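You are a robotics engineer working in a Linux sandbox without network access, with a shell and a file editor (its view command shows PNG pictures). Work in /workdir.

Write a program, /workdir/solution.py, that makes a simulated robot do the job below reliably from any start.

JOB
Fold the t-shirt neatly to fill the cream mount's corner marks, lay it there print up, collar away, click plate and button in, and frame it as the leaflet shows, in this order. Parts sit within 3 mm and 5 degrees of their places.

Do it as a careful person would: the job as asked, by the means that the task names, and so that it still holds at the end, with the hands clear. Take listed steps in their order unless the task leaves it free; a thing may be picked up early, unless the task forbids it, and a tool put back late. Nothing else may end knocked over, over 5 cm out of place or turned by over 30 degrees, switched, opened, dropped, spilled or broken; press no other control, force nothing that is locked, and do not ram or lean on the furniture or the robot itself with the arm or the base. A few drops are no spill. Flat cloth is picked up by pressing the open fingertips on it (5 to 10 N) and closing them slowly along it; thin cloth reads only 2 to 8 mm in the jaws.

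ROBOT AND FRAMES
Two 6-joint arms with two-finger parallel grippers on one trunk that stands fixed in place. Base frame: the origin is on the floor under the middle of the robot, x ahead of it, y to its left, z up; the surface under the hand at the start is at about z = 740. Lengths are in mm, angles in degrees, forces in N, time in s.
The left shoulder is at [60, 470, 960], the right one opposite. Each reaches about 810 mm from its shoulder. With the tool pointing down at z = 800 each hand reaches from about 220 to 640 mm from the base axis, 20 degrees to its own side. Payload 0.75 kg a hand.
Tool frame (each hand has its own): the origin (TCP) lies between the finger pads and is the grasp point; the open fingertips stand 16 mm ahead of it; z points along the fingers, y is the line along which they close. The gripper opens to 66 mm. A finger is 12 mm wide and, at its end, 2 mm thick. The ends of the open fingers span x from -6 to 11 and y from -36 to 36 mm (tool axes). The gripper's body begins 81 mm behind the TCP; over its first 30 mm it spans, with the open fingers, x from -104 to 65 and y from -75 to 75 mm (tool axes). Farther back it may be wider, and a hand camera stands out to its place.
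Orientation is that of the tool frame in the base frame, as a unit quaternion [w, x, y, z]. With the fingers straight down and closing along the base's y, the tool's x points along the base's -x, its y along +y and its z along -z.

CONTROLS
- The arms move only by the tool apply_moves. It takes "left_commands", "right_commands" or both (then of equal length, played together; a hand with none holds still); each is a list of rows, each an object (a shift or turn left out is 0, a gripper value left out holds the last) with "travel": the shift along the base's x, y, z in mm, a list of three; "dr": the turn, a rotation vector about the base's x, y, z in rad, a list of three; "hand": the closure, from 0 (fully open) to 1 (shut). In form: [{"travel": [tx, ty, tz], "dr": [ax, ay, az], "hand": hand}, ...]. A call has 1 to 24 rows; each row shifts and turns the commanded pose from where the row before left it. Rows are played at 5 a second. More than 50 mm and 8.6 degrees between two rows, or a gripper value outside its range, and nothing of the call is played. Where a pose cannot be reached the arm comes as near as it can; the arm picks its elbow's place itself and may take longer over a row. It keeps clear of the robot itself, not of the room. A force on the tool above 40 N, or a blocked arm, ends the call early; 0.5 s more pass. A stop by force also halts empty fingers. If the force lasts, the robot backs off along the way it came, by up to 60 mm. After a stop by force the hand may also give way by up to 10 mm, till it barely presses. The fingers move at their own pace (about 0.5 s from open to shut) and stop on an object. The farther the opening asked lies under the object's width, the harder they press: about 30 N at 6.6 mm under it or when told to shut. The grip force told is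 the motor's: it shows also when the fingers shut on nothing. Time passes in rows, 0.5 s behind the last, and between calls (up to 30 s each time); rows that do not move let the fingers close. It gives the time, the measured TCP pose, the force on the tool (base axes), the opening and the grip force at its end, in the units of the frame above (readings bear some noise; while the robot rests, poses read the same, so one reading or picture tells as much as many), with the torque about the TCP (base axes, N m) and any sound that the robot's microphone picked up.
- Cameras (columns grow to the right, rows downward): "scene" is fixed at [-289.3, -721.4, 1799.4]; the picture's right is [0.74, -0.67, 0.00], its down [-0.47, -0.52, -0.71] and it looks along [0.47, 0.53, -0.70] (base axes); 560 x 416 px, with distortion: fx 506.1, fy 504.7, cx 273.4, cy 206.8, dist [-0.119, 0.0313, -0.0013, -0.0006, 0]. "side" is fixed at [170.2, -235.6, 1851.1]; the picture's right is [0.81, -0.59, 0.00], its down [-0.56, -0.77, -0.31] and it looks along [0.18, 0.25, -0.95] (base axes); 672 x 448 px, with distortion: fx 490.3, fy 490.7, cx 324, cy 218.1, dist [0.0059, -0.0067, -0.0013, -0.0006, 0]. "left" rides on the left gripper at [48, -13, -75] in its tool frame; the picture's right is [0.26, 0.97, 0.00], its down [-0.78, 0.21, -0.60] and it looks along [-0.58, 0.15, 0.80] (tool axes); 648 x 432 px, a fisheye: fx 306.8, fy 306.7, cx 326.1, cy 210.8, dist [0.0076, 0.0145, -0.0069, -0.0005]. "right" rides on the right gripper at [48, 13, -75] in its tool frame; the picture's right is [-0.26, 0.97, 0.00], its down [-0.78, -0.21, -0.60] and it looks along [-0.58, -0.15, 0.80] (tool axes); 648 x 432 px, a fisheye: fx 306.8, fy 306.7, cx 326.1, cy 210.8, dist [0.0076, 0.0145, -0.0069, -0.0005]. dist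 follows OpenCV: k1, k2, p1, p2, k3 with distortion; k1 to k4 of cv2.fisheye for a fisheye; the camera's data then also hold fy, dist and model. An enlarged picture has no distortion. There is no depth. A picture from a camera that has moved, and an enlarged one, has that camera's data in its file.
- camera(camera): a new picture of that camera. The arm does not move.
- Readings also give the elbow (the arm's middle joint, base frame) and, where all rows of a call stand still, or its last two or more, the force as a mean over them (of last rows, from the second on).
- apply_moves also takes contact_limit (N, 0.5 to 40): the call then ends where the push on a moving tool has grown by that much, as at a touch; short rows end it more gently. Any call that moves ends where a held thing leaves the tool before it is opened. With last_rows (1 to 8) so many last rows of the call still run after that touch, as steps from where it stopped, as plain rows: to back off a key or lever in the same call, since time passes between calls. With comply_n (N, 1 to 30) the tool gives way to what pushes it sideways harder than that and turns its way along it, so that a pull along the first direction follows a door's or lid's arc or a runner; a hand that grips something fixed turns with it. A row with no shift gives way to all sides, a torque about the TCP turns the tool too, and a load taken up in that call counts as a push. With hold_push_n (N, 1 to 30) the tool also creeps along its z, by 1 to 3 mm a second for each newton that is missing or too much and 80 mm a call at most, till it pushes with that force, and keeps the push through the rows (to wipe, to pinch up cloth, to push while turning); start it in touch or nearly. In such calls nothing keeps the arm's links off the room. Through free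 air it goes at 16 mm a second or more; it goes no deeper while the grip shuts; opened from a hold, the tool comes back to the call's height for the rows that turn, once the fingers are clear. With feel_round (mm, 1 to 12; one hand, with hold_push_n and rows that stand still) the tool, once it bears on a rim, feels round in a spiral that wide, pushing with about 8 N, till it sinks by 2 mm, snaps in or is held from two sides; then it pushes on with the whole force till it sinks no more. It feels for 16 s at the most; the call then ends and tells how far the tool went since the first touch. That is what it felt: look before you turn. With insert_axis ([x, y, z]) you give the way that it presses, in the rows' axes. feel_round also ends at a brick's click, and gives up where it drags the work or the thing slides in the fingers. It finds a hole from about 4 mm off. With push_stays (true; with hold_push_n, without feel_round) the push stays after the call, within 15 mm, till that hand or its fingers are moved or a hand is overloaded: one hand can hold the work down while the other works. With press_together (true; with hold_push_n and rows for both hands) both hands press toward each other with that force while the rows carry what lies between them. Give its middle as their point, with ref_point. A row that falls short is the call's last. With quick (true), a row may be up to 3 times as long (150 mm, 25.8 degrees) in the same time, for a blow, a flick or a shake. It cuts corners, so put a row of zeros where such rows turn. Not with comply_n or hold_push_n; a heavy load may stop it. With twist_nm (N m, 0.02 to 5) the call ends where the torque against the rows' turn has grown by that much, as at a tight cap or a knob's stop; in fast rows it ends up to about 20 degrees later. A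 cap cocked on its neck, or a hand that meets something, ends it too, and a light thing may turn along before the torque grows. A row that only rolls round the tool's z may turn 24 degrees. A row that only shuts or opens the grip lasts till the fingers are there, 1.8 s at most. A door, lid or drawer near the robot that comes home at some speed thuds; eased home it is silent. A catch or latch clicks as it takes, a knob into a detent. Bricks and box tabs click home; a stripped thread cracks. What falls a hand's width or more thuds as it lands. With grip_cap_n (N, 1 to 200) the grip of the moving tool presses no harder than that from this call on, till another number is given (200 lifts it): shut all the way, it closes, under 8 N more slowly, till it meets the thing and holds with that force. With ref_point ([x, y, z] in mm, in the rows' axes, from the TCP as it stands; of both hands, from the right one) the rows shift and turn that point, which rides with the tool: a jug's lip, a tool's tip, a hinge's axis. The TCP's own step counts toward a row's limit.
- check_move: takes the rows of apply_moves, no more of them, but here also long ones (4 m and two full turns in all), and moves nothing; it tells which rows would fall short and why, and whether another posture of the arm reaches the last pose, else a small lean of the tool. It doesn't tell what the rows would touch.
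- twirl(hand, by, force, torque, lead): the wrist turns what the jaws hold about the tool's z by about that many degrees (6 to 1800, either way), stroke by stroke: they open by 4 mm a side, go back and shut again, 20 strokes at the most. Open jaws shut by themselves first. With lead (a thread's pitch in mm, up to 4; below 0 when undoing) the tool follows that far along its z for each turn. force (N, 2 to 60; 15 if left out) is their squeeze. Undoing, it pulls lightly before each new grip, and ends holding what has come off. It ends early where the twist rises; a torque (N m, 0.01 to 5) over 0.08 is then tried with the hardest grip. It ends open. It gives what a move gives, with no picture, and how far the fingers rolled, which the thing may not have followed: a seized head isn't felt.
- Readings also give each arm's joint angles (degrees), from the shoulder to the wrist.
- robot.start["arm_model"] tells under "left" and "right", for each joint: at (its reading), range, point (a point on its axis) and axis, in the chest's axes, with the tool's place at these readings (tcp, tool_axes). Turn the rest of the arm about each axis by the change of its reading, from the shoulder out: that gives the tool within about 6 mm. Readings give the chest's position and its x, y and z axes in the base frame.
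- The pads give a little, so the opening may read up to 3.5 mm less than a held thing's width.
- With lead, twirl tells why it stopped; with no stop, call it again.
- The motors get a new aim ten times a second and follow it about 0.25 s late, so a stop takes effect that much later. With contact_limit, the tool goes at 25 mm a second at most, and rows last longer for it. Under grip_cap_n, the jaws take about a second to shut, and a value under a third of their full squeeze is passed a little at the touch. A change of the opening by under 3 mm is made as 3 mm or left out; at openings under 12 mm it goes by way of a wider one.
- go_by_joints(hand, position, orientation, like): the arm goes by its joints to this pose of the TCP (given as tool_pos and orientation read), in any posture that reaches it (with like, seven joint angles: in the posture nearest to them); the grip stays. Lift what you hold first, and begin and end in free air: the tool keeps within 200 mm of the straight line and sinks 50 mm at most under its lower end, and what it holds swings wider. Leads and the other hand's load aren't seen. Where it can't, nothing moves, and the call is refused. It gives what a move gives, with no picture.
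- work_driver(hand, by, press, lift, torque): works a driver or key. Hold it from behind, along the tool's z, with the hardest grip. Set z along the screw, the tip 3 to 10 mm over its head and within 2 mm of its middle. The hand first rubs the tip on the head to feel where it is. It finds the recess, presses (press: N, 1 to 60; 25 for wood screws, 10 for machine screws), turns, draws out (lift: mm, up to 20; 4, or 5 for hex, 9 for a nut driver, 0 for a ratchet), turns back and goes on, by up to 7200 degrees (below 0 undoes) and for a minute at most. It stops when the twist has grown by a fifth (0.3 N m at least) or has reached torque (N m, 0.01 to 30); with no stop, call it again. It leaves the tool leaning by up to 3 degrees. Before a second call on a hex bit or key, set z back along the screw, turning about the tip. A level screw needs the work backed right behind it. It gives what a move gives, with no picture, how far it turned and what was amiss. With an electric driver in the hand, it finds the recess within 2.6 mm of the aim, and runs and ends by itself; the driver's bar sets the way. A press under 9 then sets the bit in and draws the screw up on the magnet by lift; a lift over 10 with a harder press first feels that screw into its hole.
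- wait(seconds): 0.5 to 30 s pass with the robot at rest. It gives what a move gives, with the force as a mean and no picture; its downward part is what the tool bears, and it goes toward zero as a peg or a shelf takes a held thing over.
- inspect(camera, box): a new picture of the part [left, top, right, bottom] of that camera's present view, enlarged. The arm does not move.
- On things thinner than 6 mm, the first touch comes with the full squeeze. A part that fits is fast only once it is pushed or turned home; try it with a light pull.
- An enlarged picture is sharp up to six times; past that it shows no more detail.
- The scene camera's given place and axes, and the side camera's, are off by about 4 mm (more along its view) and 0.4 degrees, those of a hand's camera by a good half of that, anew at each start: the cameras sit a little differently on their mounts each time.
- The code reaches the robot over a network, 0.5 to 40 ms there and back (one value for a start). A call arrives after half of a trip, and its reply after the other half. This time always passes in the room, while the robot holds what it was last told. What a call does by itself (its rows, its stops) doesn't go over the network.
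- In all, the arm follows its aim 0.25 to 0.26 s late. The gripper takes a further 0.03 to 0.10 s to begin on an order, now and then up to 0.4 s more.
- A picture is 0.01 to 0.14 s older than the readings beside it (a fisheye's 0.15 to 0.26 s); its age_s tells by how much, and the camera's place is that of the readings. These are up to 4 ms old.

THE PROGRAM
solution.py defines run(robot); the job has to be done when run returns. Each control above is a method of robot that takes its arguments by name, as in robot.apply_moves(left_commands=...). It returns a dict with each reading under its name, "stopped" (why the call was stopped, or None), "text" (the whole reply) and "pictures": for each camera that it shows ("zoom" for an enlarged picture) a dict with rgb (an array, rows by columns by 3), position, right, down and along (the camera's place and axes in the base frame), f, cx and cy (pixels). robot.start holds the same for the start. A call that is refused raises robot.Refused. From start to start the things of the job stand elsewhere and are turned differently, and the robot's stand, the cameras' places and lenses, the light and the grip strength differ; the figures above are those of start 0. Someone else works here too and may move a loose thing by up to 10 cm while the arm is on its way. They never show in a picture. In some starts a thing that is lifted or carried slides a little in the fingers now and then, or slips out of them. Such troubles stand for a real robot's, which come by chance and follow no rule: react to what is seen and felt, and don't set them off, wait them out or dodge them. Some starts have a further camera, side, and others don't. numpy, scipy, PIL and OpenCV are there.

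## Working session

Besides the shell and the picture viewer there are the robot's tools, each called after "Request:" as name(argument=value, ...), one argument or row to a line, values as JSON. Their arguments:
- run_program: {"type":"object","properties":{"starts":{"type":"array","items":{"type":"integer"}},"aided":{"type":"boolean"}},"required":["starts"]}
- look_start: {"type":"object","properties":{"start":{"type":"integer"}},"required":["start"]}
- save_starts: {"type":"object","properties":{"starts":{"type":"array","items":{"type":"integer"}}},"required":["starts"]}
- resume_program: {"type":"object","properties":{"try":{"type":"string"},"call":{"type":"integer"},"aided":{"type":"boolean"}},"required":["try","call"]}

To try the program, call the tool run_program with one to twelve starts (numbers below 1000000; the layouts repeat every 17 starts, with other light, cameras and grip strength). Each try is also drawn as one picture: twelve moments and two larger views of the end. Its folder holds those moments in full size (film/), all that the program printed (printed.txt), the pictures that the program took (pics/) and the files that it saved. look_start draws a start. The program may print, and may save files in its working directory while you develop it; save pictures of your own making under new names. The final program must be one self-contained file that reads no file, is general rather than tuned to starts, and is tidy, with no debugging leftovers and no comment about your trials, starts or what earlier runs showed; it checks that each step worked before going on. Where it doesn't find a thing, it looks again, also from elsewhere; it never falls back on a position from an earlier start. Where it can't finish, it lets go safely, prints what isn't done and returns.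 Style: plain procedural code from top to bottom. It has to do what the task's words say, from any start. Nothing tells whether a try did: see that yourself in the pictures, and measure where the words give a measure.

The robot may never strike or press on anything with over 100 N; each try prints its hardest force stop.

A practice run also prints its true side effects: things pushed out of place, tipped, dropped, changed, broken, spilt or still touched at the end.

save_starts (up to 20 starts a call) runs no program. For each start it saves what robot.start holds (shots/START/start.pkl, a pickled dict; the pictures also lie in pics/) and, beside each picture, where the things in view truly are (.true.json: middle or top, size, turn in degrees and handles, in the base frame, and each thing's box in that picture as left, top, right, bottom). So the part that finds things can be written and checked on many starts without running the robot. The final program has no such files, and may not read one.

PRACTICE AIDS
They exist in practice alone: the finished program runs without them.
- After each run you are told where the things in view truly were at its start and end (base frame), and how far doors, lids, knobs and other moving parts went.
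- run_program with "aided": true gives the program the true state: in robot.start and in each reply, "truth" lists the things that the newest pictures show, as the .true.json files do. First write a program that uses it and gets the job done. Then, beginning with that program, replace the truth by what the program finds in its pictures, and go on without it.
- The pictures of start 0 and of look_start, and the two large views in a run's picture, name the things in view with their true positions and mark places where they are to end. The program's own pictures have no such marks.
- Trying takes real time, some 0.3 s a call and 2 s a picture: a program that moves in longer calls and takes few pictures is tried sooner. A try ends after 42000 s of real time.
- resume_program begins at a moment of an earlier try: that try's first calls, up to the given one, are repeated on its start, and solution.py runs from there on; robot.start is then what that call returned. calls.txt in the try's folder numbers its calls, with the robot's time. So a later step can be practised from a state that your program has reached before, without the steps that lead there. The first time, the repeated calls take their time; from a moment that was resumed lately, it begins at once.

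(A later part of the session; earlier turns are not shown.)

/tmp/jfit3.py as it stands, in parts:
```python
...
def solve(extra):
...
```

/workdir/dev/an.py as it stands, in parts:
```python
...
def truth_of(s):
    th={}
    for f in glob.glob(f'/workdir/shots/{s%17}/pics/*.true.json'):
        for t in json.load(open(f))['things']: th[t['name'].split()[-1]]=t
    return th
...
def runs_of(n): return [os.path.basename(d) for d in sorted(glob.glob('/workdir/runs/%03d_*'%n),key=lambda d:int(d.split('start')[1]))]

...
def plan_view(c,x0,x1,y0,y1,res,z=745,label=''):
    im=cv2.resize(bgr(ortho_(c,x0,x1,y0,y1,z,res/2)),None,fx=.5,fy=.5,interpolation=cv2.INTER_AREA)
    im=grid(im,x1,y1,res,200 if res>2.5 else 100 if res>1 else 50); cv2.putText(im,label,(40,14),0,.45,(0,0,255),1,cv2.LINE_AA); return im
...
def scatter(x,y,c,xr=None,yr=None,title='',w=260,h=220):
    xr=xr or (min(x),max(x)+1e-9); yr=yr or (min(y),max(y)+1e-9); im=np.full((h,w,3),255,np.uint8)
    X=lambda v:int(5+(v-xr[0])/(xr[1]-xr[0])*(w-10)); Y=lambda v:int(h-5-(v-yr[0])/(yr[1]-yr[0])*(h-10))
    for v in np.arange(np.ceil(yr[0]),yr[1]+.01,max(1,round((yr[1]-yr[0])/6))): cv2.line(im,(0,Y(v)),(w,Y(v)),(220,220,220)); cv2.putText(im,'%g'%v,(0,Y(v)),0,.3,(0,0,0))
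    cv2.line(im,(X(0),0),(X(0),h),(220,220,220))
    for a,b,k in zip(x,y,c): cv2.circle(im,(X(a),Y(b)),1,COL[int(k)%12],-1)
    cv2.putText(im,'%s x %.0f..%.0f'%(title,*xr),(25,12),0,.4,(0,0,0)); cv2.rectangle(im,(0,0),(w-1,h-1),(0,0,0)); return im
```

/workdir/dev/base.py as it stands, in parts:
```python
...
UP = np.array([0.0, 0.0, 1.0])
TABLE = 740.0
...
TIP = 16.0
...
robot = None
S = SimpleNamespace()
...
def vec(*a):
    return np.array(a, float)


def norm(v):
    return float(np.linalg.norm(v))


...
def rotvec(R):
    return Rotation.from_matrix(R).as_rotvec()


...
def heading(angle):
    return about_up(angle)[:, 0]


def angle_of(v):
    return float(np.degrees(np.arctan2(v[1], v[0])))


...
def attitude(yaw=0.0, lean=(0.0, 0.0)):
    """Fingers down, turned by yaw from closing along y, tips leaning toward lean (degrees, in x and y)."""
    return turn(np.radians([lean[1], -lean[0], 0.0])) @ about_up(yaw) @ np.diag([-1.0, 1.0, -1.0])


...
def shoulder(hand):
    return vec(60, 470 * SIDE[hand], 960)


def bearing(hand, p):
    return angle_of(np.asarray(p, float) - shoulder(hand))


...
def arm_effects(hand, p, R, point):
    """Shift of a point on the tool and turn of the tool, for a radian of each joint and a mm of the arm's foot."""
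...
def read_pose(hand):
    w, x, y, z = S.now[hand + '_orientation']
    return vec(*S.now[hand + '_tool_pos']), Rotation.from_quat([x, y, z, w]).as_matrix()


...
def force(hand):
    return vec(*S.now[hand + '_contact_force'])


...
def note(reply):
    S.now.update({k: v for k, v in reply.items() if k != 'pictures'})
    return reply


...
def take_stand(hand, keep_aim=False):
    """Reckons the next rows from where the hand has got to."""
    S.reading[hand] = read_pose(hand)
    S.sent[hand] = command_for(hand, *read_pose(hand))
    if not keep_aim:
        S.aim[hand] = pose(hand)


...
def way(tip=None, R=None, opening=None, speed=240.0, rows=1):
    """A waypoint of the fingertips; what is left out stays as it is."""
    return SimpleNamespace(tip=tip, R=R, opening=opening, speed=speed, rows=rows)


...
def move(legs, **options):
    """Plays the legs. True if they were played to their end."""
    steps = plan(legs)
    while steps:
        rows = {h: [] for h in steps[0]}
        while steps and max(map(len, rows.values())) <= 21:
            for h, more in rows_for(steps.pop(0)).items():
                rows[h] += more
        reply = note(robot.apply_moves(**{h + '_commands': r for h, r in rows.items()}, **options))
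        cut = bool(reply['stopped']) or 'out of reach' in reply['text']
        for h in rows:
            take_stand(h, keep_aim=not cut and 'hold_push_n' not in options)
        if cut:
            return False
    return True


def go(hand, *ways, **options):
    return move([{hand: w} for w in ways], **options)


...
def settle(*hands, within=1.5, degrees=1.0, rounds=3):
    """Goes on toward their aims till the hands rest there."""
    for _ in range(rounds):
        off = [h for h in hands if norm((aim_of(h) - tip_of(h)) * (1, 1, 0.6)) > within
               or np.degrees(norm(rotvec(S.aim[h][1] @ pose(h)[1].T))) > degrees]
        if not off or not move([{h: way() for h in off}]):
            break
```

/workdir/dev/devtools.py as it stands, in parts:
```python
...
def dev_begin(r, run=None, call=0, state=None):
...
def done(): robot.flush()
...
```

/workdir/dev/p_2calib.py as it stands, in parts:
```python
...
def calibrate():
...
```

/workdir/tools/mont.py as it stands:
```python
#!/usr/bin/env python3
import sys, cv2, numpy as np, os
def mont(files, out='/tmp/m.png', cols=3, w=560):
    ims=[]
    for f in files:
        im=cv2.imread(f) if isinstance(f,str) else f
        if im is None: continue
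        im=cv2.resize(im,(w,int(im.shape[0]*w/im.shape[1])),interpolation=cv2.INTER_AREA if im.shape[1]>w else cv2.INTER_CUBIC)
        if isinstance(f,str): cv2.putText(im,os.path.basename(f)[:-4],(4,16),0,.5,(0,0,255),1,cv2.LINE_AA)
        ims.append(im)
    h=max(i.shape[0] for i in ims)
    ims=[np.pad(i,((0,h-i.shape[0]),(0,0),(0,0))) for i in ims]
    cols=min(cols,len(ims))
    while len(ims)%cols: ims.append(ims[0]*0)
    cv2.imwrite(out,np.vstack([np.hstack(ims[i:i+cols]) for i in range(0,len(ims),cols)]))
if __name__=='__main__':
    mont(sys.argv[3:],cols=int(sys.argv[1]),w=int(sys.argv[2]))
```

View /tmp/m.png

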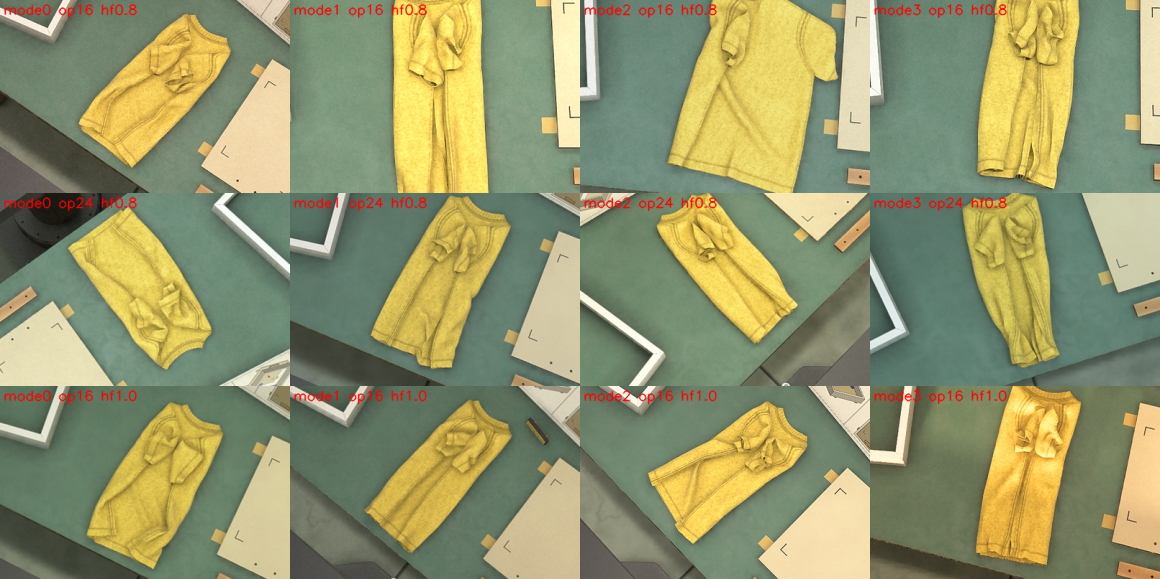

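```bash
cd /workdir && for r in 019 020 021 022 023 024 025 026 027 028 029; do d=$(ls -d runs/${r}* | head -1); echo "=== $d $(md5sum < $d/solution.py | cut -c1-6) $(ls $d | grep ^v_ | tr '\n' ' ' | cut -c1-150)"; done; for r in 020 025; do d=$(ls -d runs/${r}* | head -1); echo "=== $d";  awk '/^def run\(/,0' $d/solution.py | head -36 | cut -c1-240; done
```

```text
=== runs/019_start18 5df7ac v_003_yz_side.png v_005_yz_side.png v_007_xz_side.png v_009_xz_side.png 
=== runs/020_start188 b045e9 v_031_strip_side.png v_036_lift_scene.png v_038_held_side.png v_041_packet_side.png v_042_packet_scene.png 
=== runs/021_start188 b045e9 v_031_strip_side.png v_036_lift_scene.png v_038_held_side.png v_041_packet_side.png v_042_packet_scene.png 
=== runs/022_start188 b045e9 v_031_strip_side.png v_036_lift_scene.png v_038_held_side.png v_041_packet_side.png v_042_packet_scene.png 
=== runs/023_start188 b045e9 v_031_strip_side.png v_036_lift_scene.png v_038_held_side.png v_041_packet_side.png v_042_packet_scene.png 
=== runs/024_start1 3c896b 
=== runs/025_start18 f9083a v_049_a_side.png v_054_b_side.png v_056_c_scene.png v_059_d_side.png v_060_e_scene.png 
=== runs/026_start18 f9083a v_049_a_side.png v_054_b_side.png v_056_c_scene.png v_059_d_side.png v_060_e_scene.png 
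=== runs/027_start18 f9083a v_049_a_side.png v_054_b_side.png v_056_c_scene.png v_059_d_side.png v_060_e_scene.png 
=== runs/028_start18 f9083a v_049_a_side.png v_054_b_side.png v_057_c_scene.png v_060_d_side.png v_061_e_scene.png 
=== runs/029_start204 65b70a v_019_all.png v_020_allscene.png v_021_work.png v_022_workleft.png v_023_heap.png v_024_heapscene.png v_025_plate.png v_026_button.png v_027_frame.png
=== runs/020_start188
def run(r):
    dev_begin(r,'011_start188',29,28); quick_fix(); v=run_no()-20
    o,u,w,a,b=box_of(look('strip')); o=o-u*a/2
    def P(s,d,h,z=0): return o+u*s+w*d*SG[h]+UP*z
    hs=HANDS
    if v==0:
        d=b/2-22; nip({h:(P(19,d,h),attitude(-SG[h]*90,(0,-SG[h]*35))) for h in HANDS},22)
    elif v==1:
        d=b/2-22; nip({h:(P(12,d,h),attitude(0,(SG[h]*28,0))) for h in HANDS},24)
    elif v==2:
        hs=['right']; d=0; nip({'right':(P(12,0,'right'),attitude(0))},50,steps=4)
    elif v==3:
        hs=['right']; d=0; nip({'right':(P(19,0,'right'),attitude(90))},22)
    go_both(*[[way(at(h)+[-10,0,40]) if h in hs else way() for h in HANDS]]); snap('lift','scene',P(40,0,'left'),130)
    carry({h:P(a-35-70,d,h,35) for h in hs},{h:115 for h in hs},8,speed=180,R={h:attitude(0,(10,-SG[h]*30)) for h in hs} if v==1 else {})
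    top('held'); let_go(hs,26,(8,8*(v<2),0))
    park(); box_of(look('packet',z=755)); snap('packet','scene',P(a*.6,0,'left'),170)
=== runs/025_start18
def run(r):
    dev_begin(r,'011_start18',47,46); quick_fix(); M=S.M
    L=look('a',(400,0,750),160,755); o,u,w,a,b=box_of(L)
    v=run_no()-25; h='right'
    E=vec(352,-53,740)
    if v==0:
        R=attitude(0,(0,35)); P=E+[0,6,0]; touch_close(h,P,R,30,z=18)
    elif v==1:
        R=attitude(90); P=E+[0,14,0]; touch_close(h,P,R,30)
    elif v==2:
        R=attitude(0); P=E+[0,12,0]; touch_close(h,P,R,36)
    if v<3:
        D=vec(M[0],M[1]-69,0)-flat(E,0); T=at(h)
        go(h,way(flat(T,765),speed=80),way(flat(T+[D[0]*.7,-30,0],768),speed=120)); look('b',(450,-50,750),190)
        go(h,way(flat(T+[D[0],-90,0],775),speed=120),way(flat(T+D,775),speed=120),way(flat(T+D,758),speed=60),way(rows=1)); snap('c','scene',M,170)
        let_go([h],30)
    else:
        E=vec(433,18,740); R=within_reach(h,E,attitude(90)); P=E+[-8,0,0]; touch_close(h,P,R,36); T=at(h)
        go(h,way(flat(T,765),speed=80),way(flat(T+[110,0,0],768),speed=120)); look('b',(450,-50,750),190)
        go(h,way([570,-60,772],attitude(30),speed=120),way([520,-200,778],attitude(-40),speed=120),way([M[0]-82,M[1],778],attitude(-90),speed=120),way([M[0]-82,M[1],758],speed=60),way(rows=1)); snap('c','scene',M,170)
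        let_go([h],30)
    go(h,way([250,-480,1020],attitude(0),speed=245)); L=look('d',M,170,760); box_of(L); snap('e','scene',M,170); done()
```

```bash
cd /workdir && head -c 600 runs/034_start240/calls.txt; cat > /tmp/a.py <<'E'
exec(open('/workdir/dev/an.py').read())
import re
np.set_printoptions(precision=2)
# increments between consecutive plain calls: change of (command - reading) in joint terms against change of joint torque
rows=[]
for run in runs_of(34)+runs_of(33)+runs_of(31):
    log={int(l.split()[0][1:]):l for l in open(f'/workdir/runs/{run}/log.txt') if l.startswith('#')}
    prev={}
    for n in sorted(log):
        f=f'/workdir/runs/{run}/state/{n}.pkl'
        if 'apply_moves' not in log[n] or not os.path.exists(f): continue
        st=pickle.load(open(f,'rb')); 
        for h,ok in st['_fix']:
            vars(S).update({k:v for k,v in st.items() if k!='_fix'})
            p,R=read_pose(h); sp,sR=S.sent[h]
            if not ok: prev.pop(h,None); continue
            J=arm_effects(h,p,R,p)[:,:6]
            tau=J.T@np.r_[vec(*S.now[h+'_contact_force'])/1000,vec(*S.now[h+'_ft_torque'])]
            # true command minus reading, accumulated
            take_stand(h,True); mp,mR=S.sent[h]
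            d=np.r_[sp-mp,rotvec(sR@mR.T)]
            acc=prev.get(h)
            if acc is None:
                if n>3: continue
                acc=np.zeros(6)
            acc=acc+d; prev[h]=acc
            e=np.r_[mp-p,rotvec(mR@R.T)]+acc
            if np.linalg.cond(J*np.repeat([1,200],3)[:,None])<60: rows.append(np.r_[np.linalg.solve(J,e),tau,n])
rows=np.array(rows); print(rows.shape)
ims=[]
for j in range(6):
    x,y=np.degrees(rows[:,j]),rows[:,6+j]; k=rows[:,12]<40
    a=np.polyfit(np.radians(x[k]),y[k],1); print(j,a,np.corrcoef(x[k],y[k])[0,1], np.percentile(abs(y),[50,90]))
    ims.append(scatter(x,y,k*1,(-3,3),None,'j%d'%j))
mont(ims,cols=3,w=260)
E
python3 /tmp/a.py
```

```text
1 3.2 s apply_moves
2 3.3 s camera
3 3.4 s inspect
4 3.5 s inspect
5 5.9 s apply_moves
6 5.9 s camera
7 8.7 s apply_moves
8 8.8 s camera
9 13.4 s apply_moves
10 13.5 s camera
11 16.1 s apply_moves
12 16.2 s camera
13 18.4 s apply_moves
14 22.6 s apply_moves
15 22.6 s camera
16 24.1 s apply_moves
17 24.2 s camera
18 26.0 s apply_moves
19 26.0 s camera
20 30.2 s apply_moves
21 30.2 s camera
22 30.7 s inspect
23 30.9 s camera
24 31.4 s inspect
25 32.2 s apply_moves
26 35.1 s apply_moves
27 35.1 s camera
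28 35.7 s inspect
29 36.6 s apply_moves
30 39.3 s apply_moves
31 39.3 s inspect
32 41.7 s applTraceback (most recent call last):
  File "/tmp/a.py", line 13, in <module>
    for h,ok in st['_fix']:
                ~~^^^^^^^^
KeyError: '_fix'
```

```bash
cd /workdir && sed -i 's/runs_of(34)+runs_of(33)+runs_of(31)/runs_of(34)+runs_of(33)/' /tmp/a.py && python3 /tmp/a.py
```

```text
(803, 13)
0 [-9.88 -0.04] -0.30028383736224556 [0.22 0.54]
1 [-0.62  0.52] -0.009164023366980158 [1.18 2.57]
2 [-43.41   0.95] -0.4478565765941558 [2.17 3.99]
3 [ 0.15 -0.03] 0.009004590406411623 [0.13 0.3 ]
4 [11.67  0.75] 0.1114548923913741 [1.03 3.23]
5 [-2.47 -0.02] -0.39363094358102163 [0.08 0.14]
```

View /tmp/m.png

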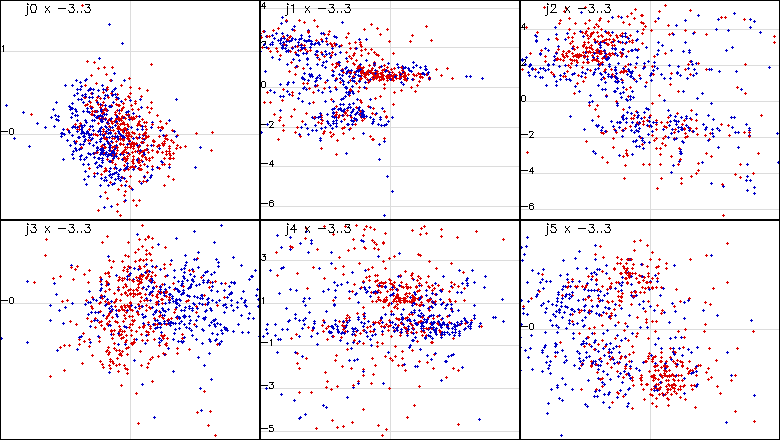

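```bash
cd /workdir && cp /tmp/e.py dev/e034.txt && cat > /tmp/e.py <<'E'
def run(r):
    dev_begin(r); calibrate(); data=[]
    h='right'
    def raw(t,dr=(0,0,0)):
        rep=note(robot.apply_moves(right_commands=[{'travel':list(map(float,t)),'dr':list(map(float,dr))},{},{},{}]))
        data.append((k,t,dr,read_pose(h),force(h),vec(*S.now[h+'_ft_torque']),S.now[h+'_joint angles']))
    for k,(x,y,lean) in enumerate([(330,-600,0),(480,-600,0),(620,-600,0),(620,-600,20),(700,-600,30),(740,-600,40)]):
        p=vec(x,y,TABLE); b=bearing(h,p); R=attitude(b,lean*heading(b))
        go(h,way(p+60*UP,R,0),way(p+12*UP)); settle(h)
        for i in range(9): raw((0,0,-4))
        for i in range(9): raw((0,0,4))
        for i in range(3): raw(vec(0,0,-4))
        for i in range(6): raw(vec(0,0,-4)-2*heading(b))
        take_stand(h); go(h,way(p+80*UP)); go(h,way(p+80*UP))
    pickle.dump(data,open('data.pkl','wb')); done()
E
tools/b < /tmp/e.py
```

```text
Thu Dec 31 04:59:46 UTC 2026
```

Request:
run_program(
  starts=[238],
  aided=true,
)

```text
start 238: the program ran to its end; ended at 270 s after 213 calls; force stops 3, the hardest at 44 N; side effects: none; picture: runs/035_start238/film.png
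truly, at the start (base frame, mm): yellow baby t-shirt middle [451.0, 34.0, 763.0], its own corners (two of the hem, then the upper outer ends) [[493.0, -27.0, 775.0], [345.0, 8.0, 742.0], [461.0, 130.0, 741.0], [516.0, -16.0, 767.0]], the middle of its top edge [504.0, -27.0, 742.0], 25% lying open; open box frame middle [418.0, 362.0, 764.0], turned -8.0 degrees; keepsake plate middle [308.0, -364.0, 749.0], turned -121.0 degrees; keepsake button middle [310.0, -100.0, 748.0], turned 101.0 degrees; peg holder middle [233.0, -253.0, 744.0], turned -90.0 degrees
truly, at the end (base frame, mm): yellow baby t-shirt middle [451.0, 34.0, 763.0], its own corners (two of the hem, then the upper outer ends) [[493.0, -27.0, 775.0], [345.0, 8.0, 742.0], [461.0, 130.0, 741.0], [516.0, -16.0, 767.0]], the middle of its top edge [504.0, -27.0, 742.0], 25% lying open; open box frame middle [418.0, 362.0, 764.0], turned -8.0 degrees; keepsake plate middle [308.0, -364.0, 749.0], turned -121.0 degrees; keepsake button middle [310.0, -100.0, 748.0], turned 101.0 degrees
```

```bash
cd /workdir && cat > /tmp/a.py <<'E'
exec(open('/workdir/dev/an.py').read())
D=pickle.load(open('/workdir/runs/035_start238/data.pkl','rb'))
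for k in (1,3,5):
    d=[x for x in D if x[0]==k]; p0=d[0][3][0]; b=bearing('right',p0); o=heading(b); cmd=np.zeros(3); q0=vec(*d[0][6])
    print('pose',k,p0,q0)
    for i,(_,t,dr,(p,R),F,T,q) in enumerate(d):
        if i: cmd=cmd+t
        tip=p+TIP*R[:,2]; 
        if not i: t0=tip
        if 9<=i<18 and i%3: continue
        print(' cmd',vec(cmd@o,cmd[2]),'tip',vec((tip-t0)@o,tip[2]),'F',vec(F@o,F[2]),'T %.2f'%(T@heading(b+90)),'dq',(vec(*q)-q0)[[1,3,5]])
E
python3 /tmp/a.py
```

```text
pose 1 [ 479.9 -600.3  761.4] [-17.   35.8   0.   98.   -0.8  46.4  -1.7]
 cmd [0. 0.] tip [  0.  745.4] F [0.3 3.7] T 0.09 dq [0. 0. 0.]
 cmd [ 0. -4.] tip [ -0.4 740.8] F [-1.   3.4] T 0.14 dq [ 0.5  0.1 -0.5]
 cmd [ 0. -8.] tip [ -0.3 739.8] F [-2.3  9.7] T 0.21 dq [ 0.7  0.1 -0.8]
 cmd [  0. -12.] tip [ -0.1 739.7] F [-6.8 15.9] T 0.22 dq [ 0.7  0.1 -0.8]
 cmd [  0. -16.] tip [ -0.  739.5] F [-9.2 21.4] T 0.22 dq [ 0.7  0.1 -0.9]
 cmd [  0. -20.] tip [  0.1 739.3] F [-14.4  27.8] T 0.28 dq [ 0.7  0.  -0.9]
 cmd [  0. -24.] tip [  0.5 739.1] F [-11.5  35.2] T 0.66 dq [ 0.8  0.1 -1. ]
 cmd [  0. -28.] tip [ -0.3 739.9] F [0.6 3.1] T -0.01 dq [ 0.7  0.1 -0.8]
 cmd [  0. -32.] tip [ -0.1 739.8] F [-2.8  8.7] T 0.30 dq [ 0.7  0.1 -0.9]
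 cmd [  0. -28.] tip [ -0.1 739.9] F [1.3 3.2] T 0.01 dq [ 0.6  0.1 -0.9]
 cmd [  0. -16.] tip [ -3.  743.7] F [ 3.2 -5.7] T -0.09 dq [0.1 0.1 0.4]
 cmd [ 0. -4.] tip [ -3.1 755.4] F [ 2.5 -6.5] T -0.11 dq [-1.4  0.1  2. ]
 cmd [0. 0.] tip [ -1.6 763.1] F [ 0.6 -2.3] T 0.13 dq [-2.3  0.   2.7]
 cmd [ 0. -4.] tip [  0.6 763. ] F [1.  0.1] T 0.13 dq [-2.3  0.   2. ]
 cmd [ 0. -8.] tip [  2.3 761.8] F [-1.7  3.8] T 0.10 dq [-2.2  0.   1.5]
 cmd [ -2. -12.] tip [  2.6 759.6] F [2.2 3.1] T 0.12 dq [-2.   0.3  0.7]
 cmd [ -4. -16.] tip [  1. 756.] F [2.7 3.1] T 0.11 dq [-1.8  0.8 -0.1]
 cmd [ -6. -20.] tip [ -1.  751.7] F [2.4 3.1] T 0.11 dq [-1.5  1.4 -0.9]
 cmd [ -8. -24.] tip [ -2.8 747.6] F [3.4 3.2] T 0.13 dq [-1.2  1.9 -1.7]
 cmd [-10. -28.] tip [ -4.7 743.6] F [2.6 3.4] T 0.15 dq [-1.   2.4 -2.5]
 cmd [-12. -32.] tip [ -6.7 740.2] F [2.  3.2] T 0.09 dq [-0.8  3.  -3.3]
pose 3 [ 619.  -600.2  770. ] [-13.   45.5   0.   79.2  -0.6  34.3  -1.5]
 cmd [0. 0.] tip [  0.  755.1] F [-1.3 -2.6] T 0.13 dq [0. 0. 0.]
 cmd [ 0. -4.] tip [  1.9 755.8] F [-3.5  0.3] T 0.16 dq [ 0.   0.  -0.5]
 cmd [ 0. -8.] tip [  3.4 756.7] F [-9.6  3.3] T 0.14 dq [ 0.1  0.  -0.9]
 cmd [  0. -12.] tip [  3.9 754.5] F [-8.7  3.6] T 0.17 dq [ 0.4 -0.1 -1.3]
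 cmd [  0. -16.] tip [  4.  749.6] F [-7.6  3.4] T 0.17 dq [ 0.9 -0.1 -1.9]
 cmd [  0. -20.] tip [  4.3 746.4] F [-7.8  4.1] T 0.15 dq [ 1.3 -0.1 -2.4]
 cmd [  0. -24.] tip [  4.3 743.6] F [-8.4  6.1] T 0.09 dq [ 1.6 -0.2 -2.7]
 cmd [  0. -28.] tip [  4.5 743.3] F [-11.9  12. ] T 0.28 dq [ 1.7 -0.2 -2.7]
 cmd [  0. -32.] tip [  4.7 742.9] F [-16.5  16.5] T 0.30 dq [ 1.7 -0.2 -2.8]
 cmd [  0. -28.] tip [  4.7 743. ] F [-10.5  12. ] T 0.06 dq [ 1.7 -0.2 -2.8]
 cmd [  0. -16.] tip [  3.9 743.8] F [-0.8 -0.8] T -0.14 dq [ 1.7 -0.3 -2.3]
 cmd [ 0. -4.] tip [  0.4 746.5] F [ 7.1 -5.8] T -0.13 dq [ 1.2 -0.4 -0.7]
 cmd [0. 0.] tip [  1.4 754.2] F [ 2.4 -2.6] T 0.15 dq [ 0.4 -0.4  0. ]
 cmd [ 0. -4.] tip [  2.9 754.8] F [-2.1  0. ] T 0.11 dq [ 0.4 -0.4 -0.4]
 cmd [ 0. -8.] tip [  4.8 755.5] F [-3.   2.6] T 0.16 dq [ 0.4 -0.4 -0.9]
 cmd [ -2. -12.] tip [  6.8 756.1] F [3.7 3. ] T 0.12 dq [ 0.4 -0.4 -1.6]
 cmd [ -4. -16.] tip [  5.2 753.1] F [3.5 2.6] T 0.15 dq [ 0.4  0.3 -2.5]
 cmd [ -6. -20.] tip [  2.6 749. ] F [2.6 2.7] T 0.13 dq [ 0.5  1.1 -3.3]
 cmd [ -8. -24.] tip [ -0.1 745.1] F [2.9 3. ] T 0.15 dq [ 0.6  1.9 -4.1]
 cmd [-10. -28.] tip [ -0.1 743.4] F [2.3 5.5] T 0.22 dq [ 0.6  2.1 -4.7]
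 cmd [-12. -32.] tip [  0.  743.2] F [ 4.6 10.4] T 0.30 dq [ 0.5  2.7 -5.6]
pose 5 [ 731.  -595.7  764.6] [-10.5  60.    0.   58.   -0.8  22.1  -1.8]
 cmd [0. 0.] tip [  0.  752.3] F [-4.3  1.4] T 0.20 dq [0. 0. 0.]
 cmd [ 0. -4.] tip [  0.5 751.5] F [-14.2   5.1] T 0.14 dq [ 0.1  0.  -0.3]
 cmd [ 0. -8.] tip [  0.3 747.4] F [-14.6   4.8] T 0.17 dq [ 0.6  0.  -0.7]
 cmd [  0. -12.] tip [  1.  746.3] F [-14.5   7.1] T 0.23 dq [ 0.8 -0.1 -1.2]
 cmd [  0. -16.] tip [  2.6 746.1] F [-14.6   9.9] T 0.31 dq [ 1.1 -0.5 -1.4]
 cmd [  0. -20.] tip [  3.3 745.9] F [-16.5  11.6] T 0.32 dq [ 1.2 -0.5 -1.7]
 cmd [  0. -24.] tip [  4.3 745.8] F [-22.   16.5] T 0.42 dq [ 1.3 -0.6 -2. ]
 cmd [  0. -28.] tip [  5.3 745.6] F [-25.4  19.2] T 0.51 dq [ 1.5 -0.9 -2.2]
 cmd [  0. -32.] tip [  6.8 745.5] F [-27.8  21.8] T 0.49 dq [ 1.7 -1.1 -2.5]
 cmd [  0. -28.] tip [  7.  745.7] F [-18.3  16.9] T 0.17 dq [ 1.7 -1.2 -2.5]
 cmd [  0. -16.] tip [  6.7 746.2] F [6.7 4. ] T -0.08 dq [ 1.6 -1.2 -2.3]
 cmd [ 0. -4.] tip [  3.8 746.3] F [18.4 -3.9] T -0.15 dq [ 1.3 -0.9 -1.2]
 cmd [0. 0.] tip [ -0.4 746.3] F [12.2 -3.3] T 0.19 dq [ 0.7 -0.3 -0.3]
 cmd [ 0. -4.] tip [  0.5 746.8] F [0.4 0.7] T 0.08 dq [ 0.7 -0.3 -0.6]
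 cmd [ 0. -8.] tip [  1.1 747. ] F [-5.9  3.5] T 0.15 dq [ 0.7 -0.3 -0.8]
 cmd [ -2. -12.] tip [  1.4 746.4] F [5.6 2.9] T 0.15 dq [ 0.7  0.2 -1.8]
 cmd [ -4. -16.] tip [  1.6 746.1] F [8.2 6.2] T 0.26 dq [ 0.7  0.4 -2.4]
 cmd [ -6. -20.] tip [  1.6 746. ] F [6.9 6.3] T 0.30 dq [ 0.6  1.1 -3.3]
 cmd [ -8. -24.] tip [  1.5 746.1] F [6.9 8.1] T 0.23 dq [ 0.4  1.7 -4.4]
 cmd [-10. -28.] tip [  1.8 745.9] F [5.4 9.9] T 0.26 dq [ 0.3  2.2 -5.1]
 cmd [-12. -32.] tip [  1.6 746.1] F [7.8 9.6] T 0.15 dq [ 0.1  3.  -6.4]
```

```bash
cd /workdir && cat > /tmp/a.py <<'E'
exec(open('/workdir/dev/an.py').read())
ims=[]
for s in range(17):
    st=pickle.load(open(f'/workdir/shots/{s}/start.pkl','rb')); t=truth_of(s)
    M=vec(*t['holder']['centre'])+vec(177.4,5,0) if 'holder' in t else None
    B,C=vec(*t['t-shirt']['own_corners'][1]),vec(*t['t-shirt']['own_corners'][2])
    def rel(n): return (vec(*t[n]['centre'])-M)[:2].round().astype(int).tolist() if n in t else None
    print(s,'M',M[:2].round(),'B',B[:2],'yaw',round(angle_of(C-B)),'reachB',round(norm((B-shoulder('left'))[:2])),'plate',rel('plate'),t.get('plate',{}).get('tilt'),'button',rel('button'),t.get('button',{}).get('tilt'),'frame',t['frame']['centre'][:2],t['frame']['yaw'])
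    im=plan_view(st['pictures']['side'],130,760,-640,560,4.0,745,str(s)); ims.append(im)
mont(ims,cols=5,w=ims[0].shape[1])
E
python3 /tmp/a.py
```

```text
0 M [ 410. -247.] B [345.   9.] yaw 46 reachB 542 plate [-102, -117] 3 button [-100, 147] 0 frame [417.0, 362.0] -8.0
1 M [ 510. -248.] B [417.  22.] yaw 61 reachB 573 plate [83, 134] 0 button [-147, -117] 0 frame [546.0, 376.0] -80.0
2 M [ 510. -348.] B [430.   4.] yaw 46 reachB 595 plate [-193, 126] 0 button [-139, 221] 0 frame [466.0, 253.0] -93.0
3 M [ 460. -198.] B [367.  72.] yaw 61 reachB 503 plate [-64, 119] 3 button [-185, -139] 0 frame [541.0, 405.0] -4.0
4 M [ 510. -448.] B [ 417. -178.] yaw 61 reachB 740 plate [-37, 188] 0 button [-193, 260] 0 frame [529.0, 120.0] 92.0
5 M [ 460. -298.] B [ 391. -110.] yaw 76 reachB 668 plate [-51, 152] 38 button [-142, -29] 33 frame [450.0, 294.0] 5.0
6 M [ 460. -298.] B [392. -89.] yaw 68 reachB 650 plate [-124, 206] 0 button [-120, 130] 0 frame [407.0, 307.0] 6.0
7 M [ 460. -297.] B [403. -55.] yaw 49 reachB 627 plate [-131, 157] 0 button [-168, -133] 0 frame [484.0, 311.0] -67.0
8 M [ 460. -498.] B [ 386. -289.] yaw 73 reachB 826 plate [-59, 175] 1 button [-142, 381] 0 frame [428.0, 134.0] 101.0
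9 M [ 510. -248.] B [474. -34.] yaw 72 reachB 652 plate [-123, 195] 0 button [-224, -132] 0 frame [482.0, 337.0] 70.0
10 M [ 510. -247.] B [417.  23.] yaw 61 reachB 572 plate [-139, 132] 0 button [5, 149] 0 frame [546.0, 341.0] -75.0
11 M [ 510. -248.] B [417.  22.] yaw 61 reachB 573 plate [36, 131] 0 button [-167, 111] 0 frame [545.0, 365.0] 120.0
12 M [ 460. -197.] B [367.  73.] yaw 61 reachB 502 plate [83, 138] 0 button [-158, -130] 0 frame [491.0, 406.0] 97.0
13 M [ 460. -298.] B [367. -28.] yaw 61 reachB 585 plate [-98, 113] 0 button [-154, 224] 0 frame [461.0, 260.0] -87.0
14 M [ 560. -398.] B [ 458. -164.] yaw 60 reachB 749 plate [-167, 250] 0 button [-201, 128] 0 frame [553.0, 200.0] -2.0
15 M [ 460. -298.] B [409. -84.] yaw 65 reachB 655 plate [-174, 265] 0 button [-160, 169] 0 frame [515.0, 319.0] -91.0
16 M [ 510. -247.] B [417.  23.] yaw 61 reachB 572 plate [5, 147] 0 button [-174, -128] 0 frame [556.0, 330.0] 105.0
```

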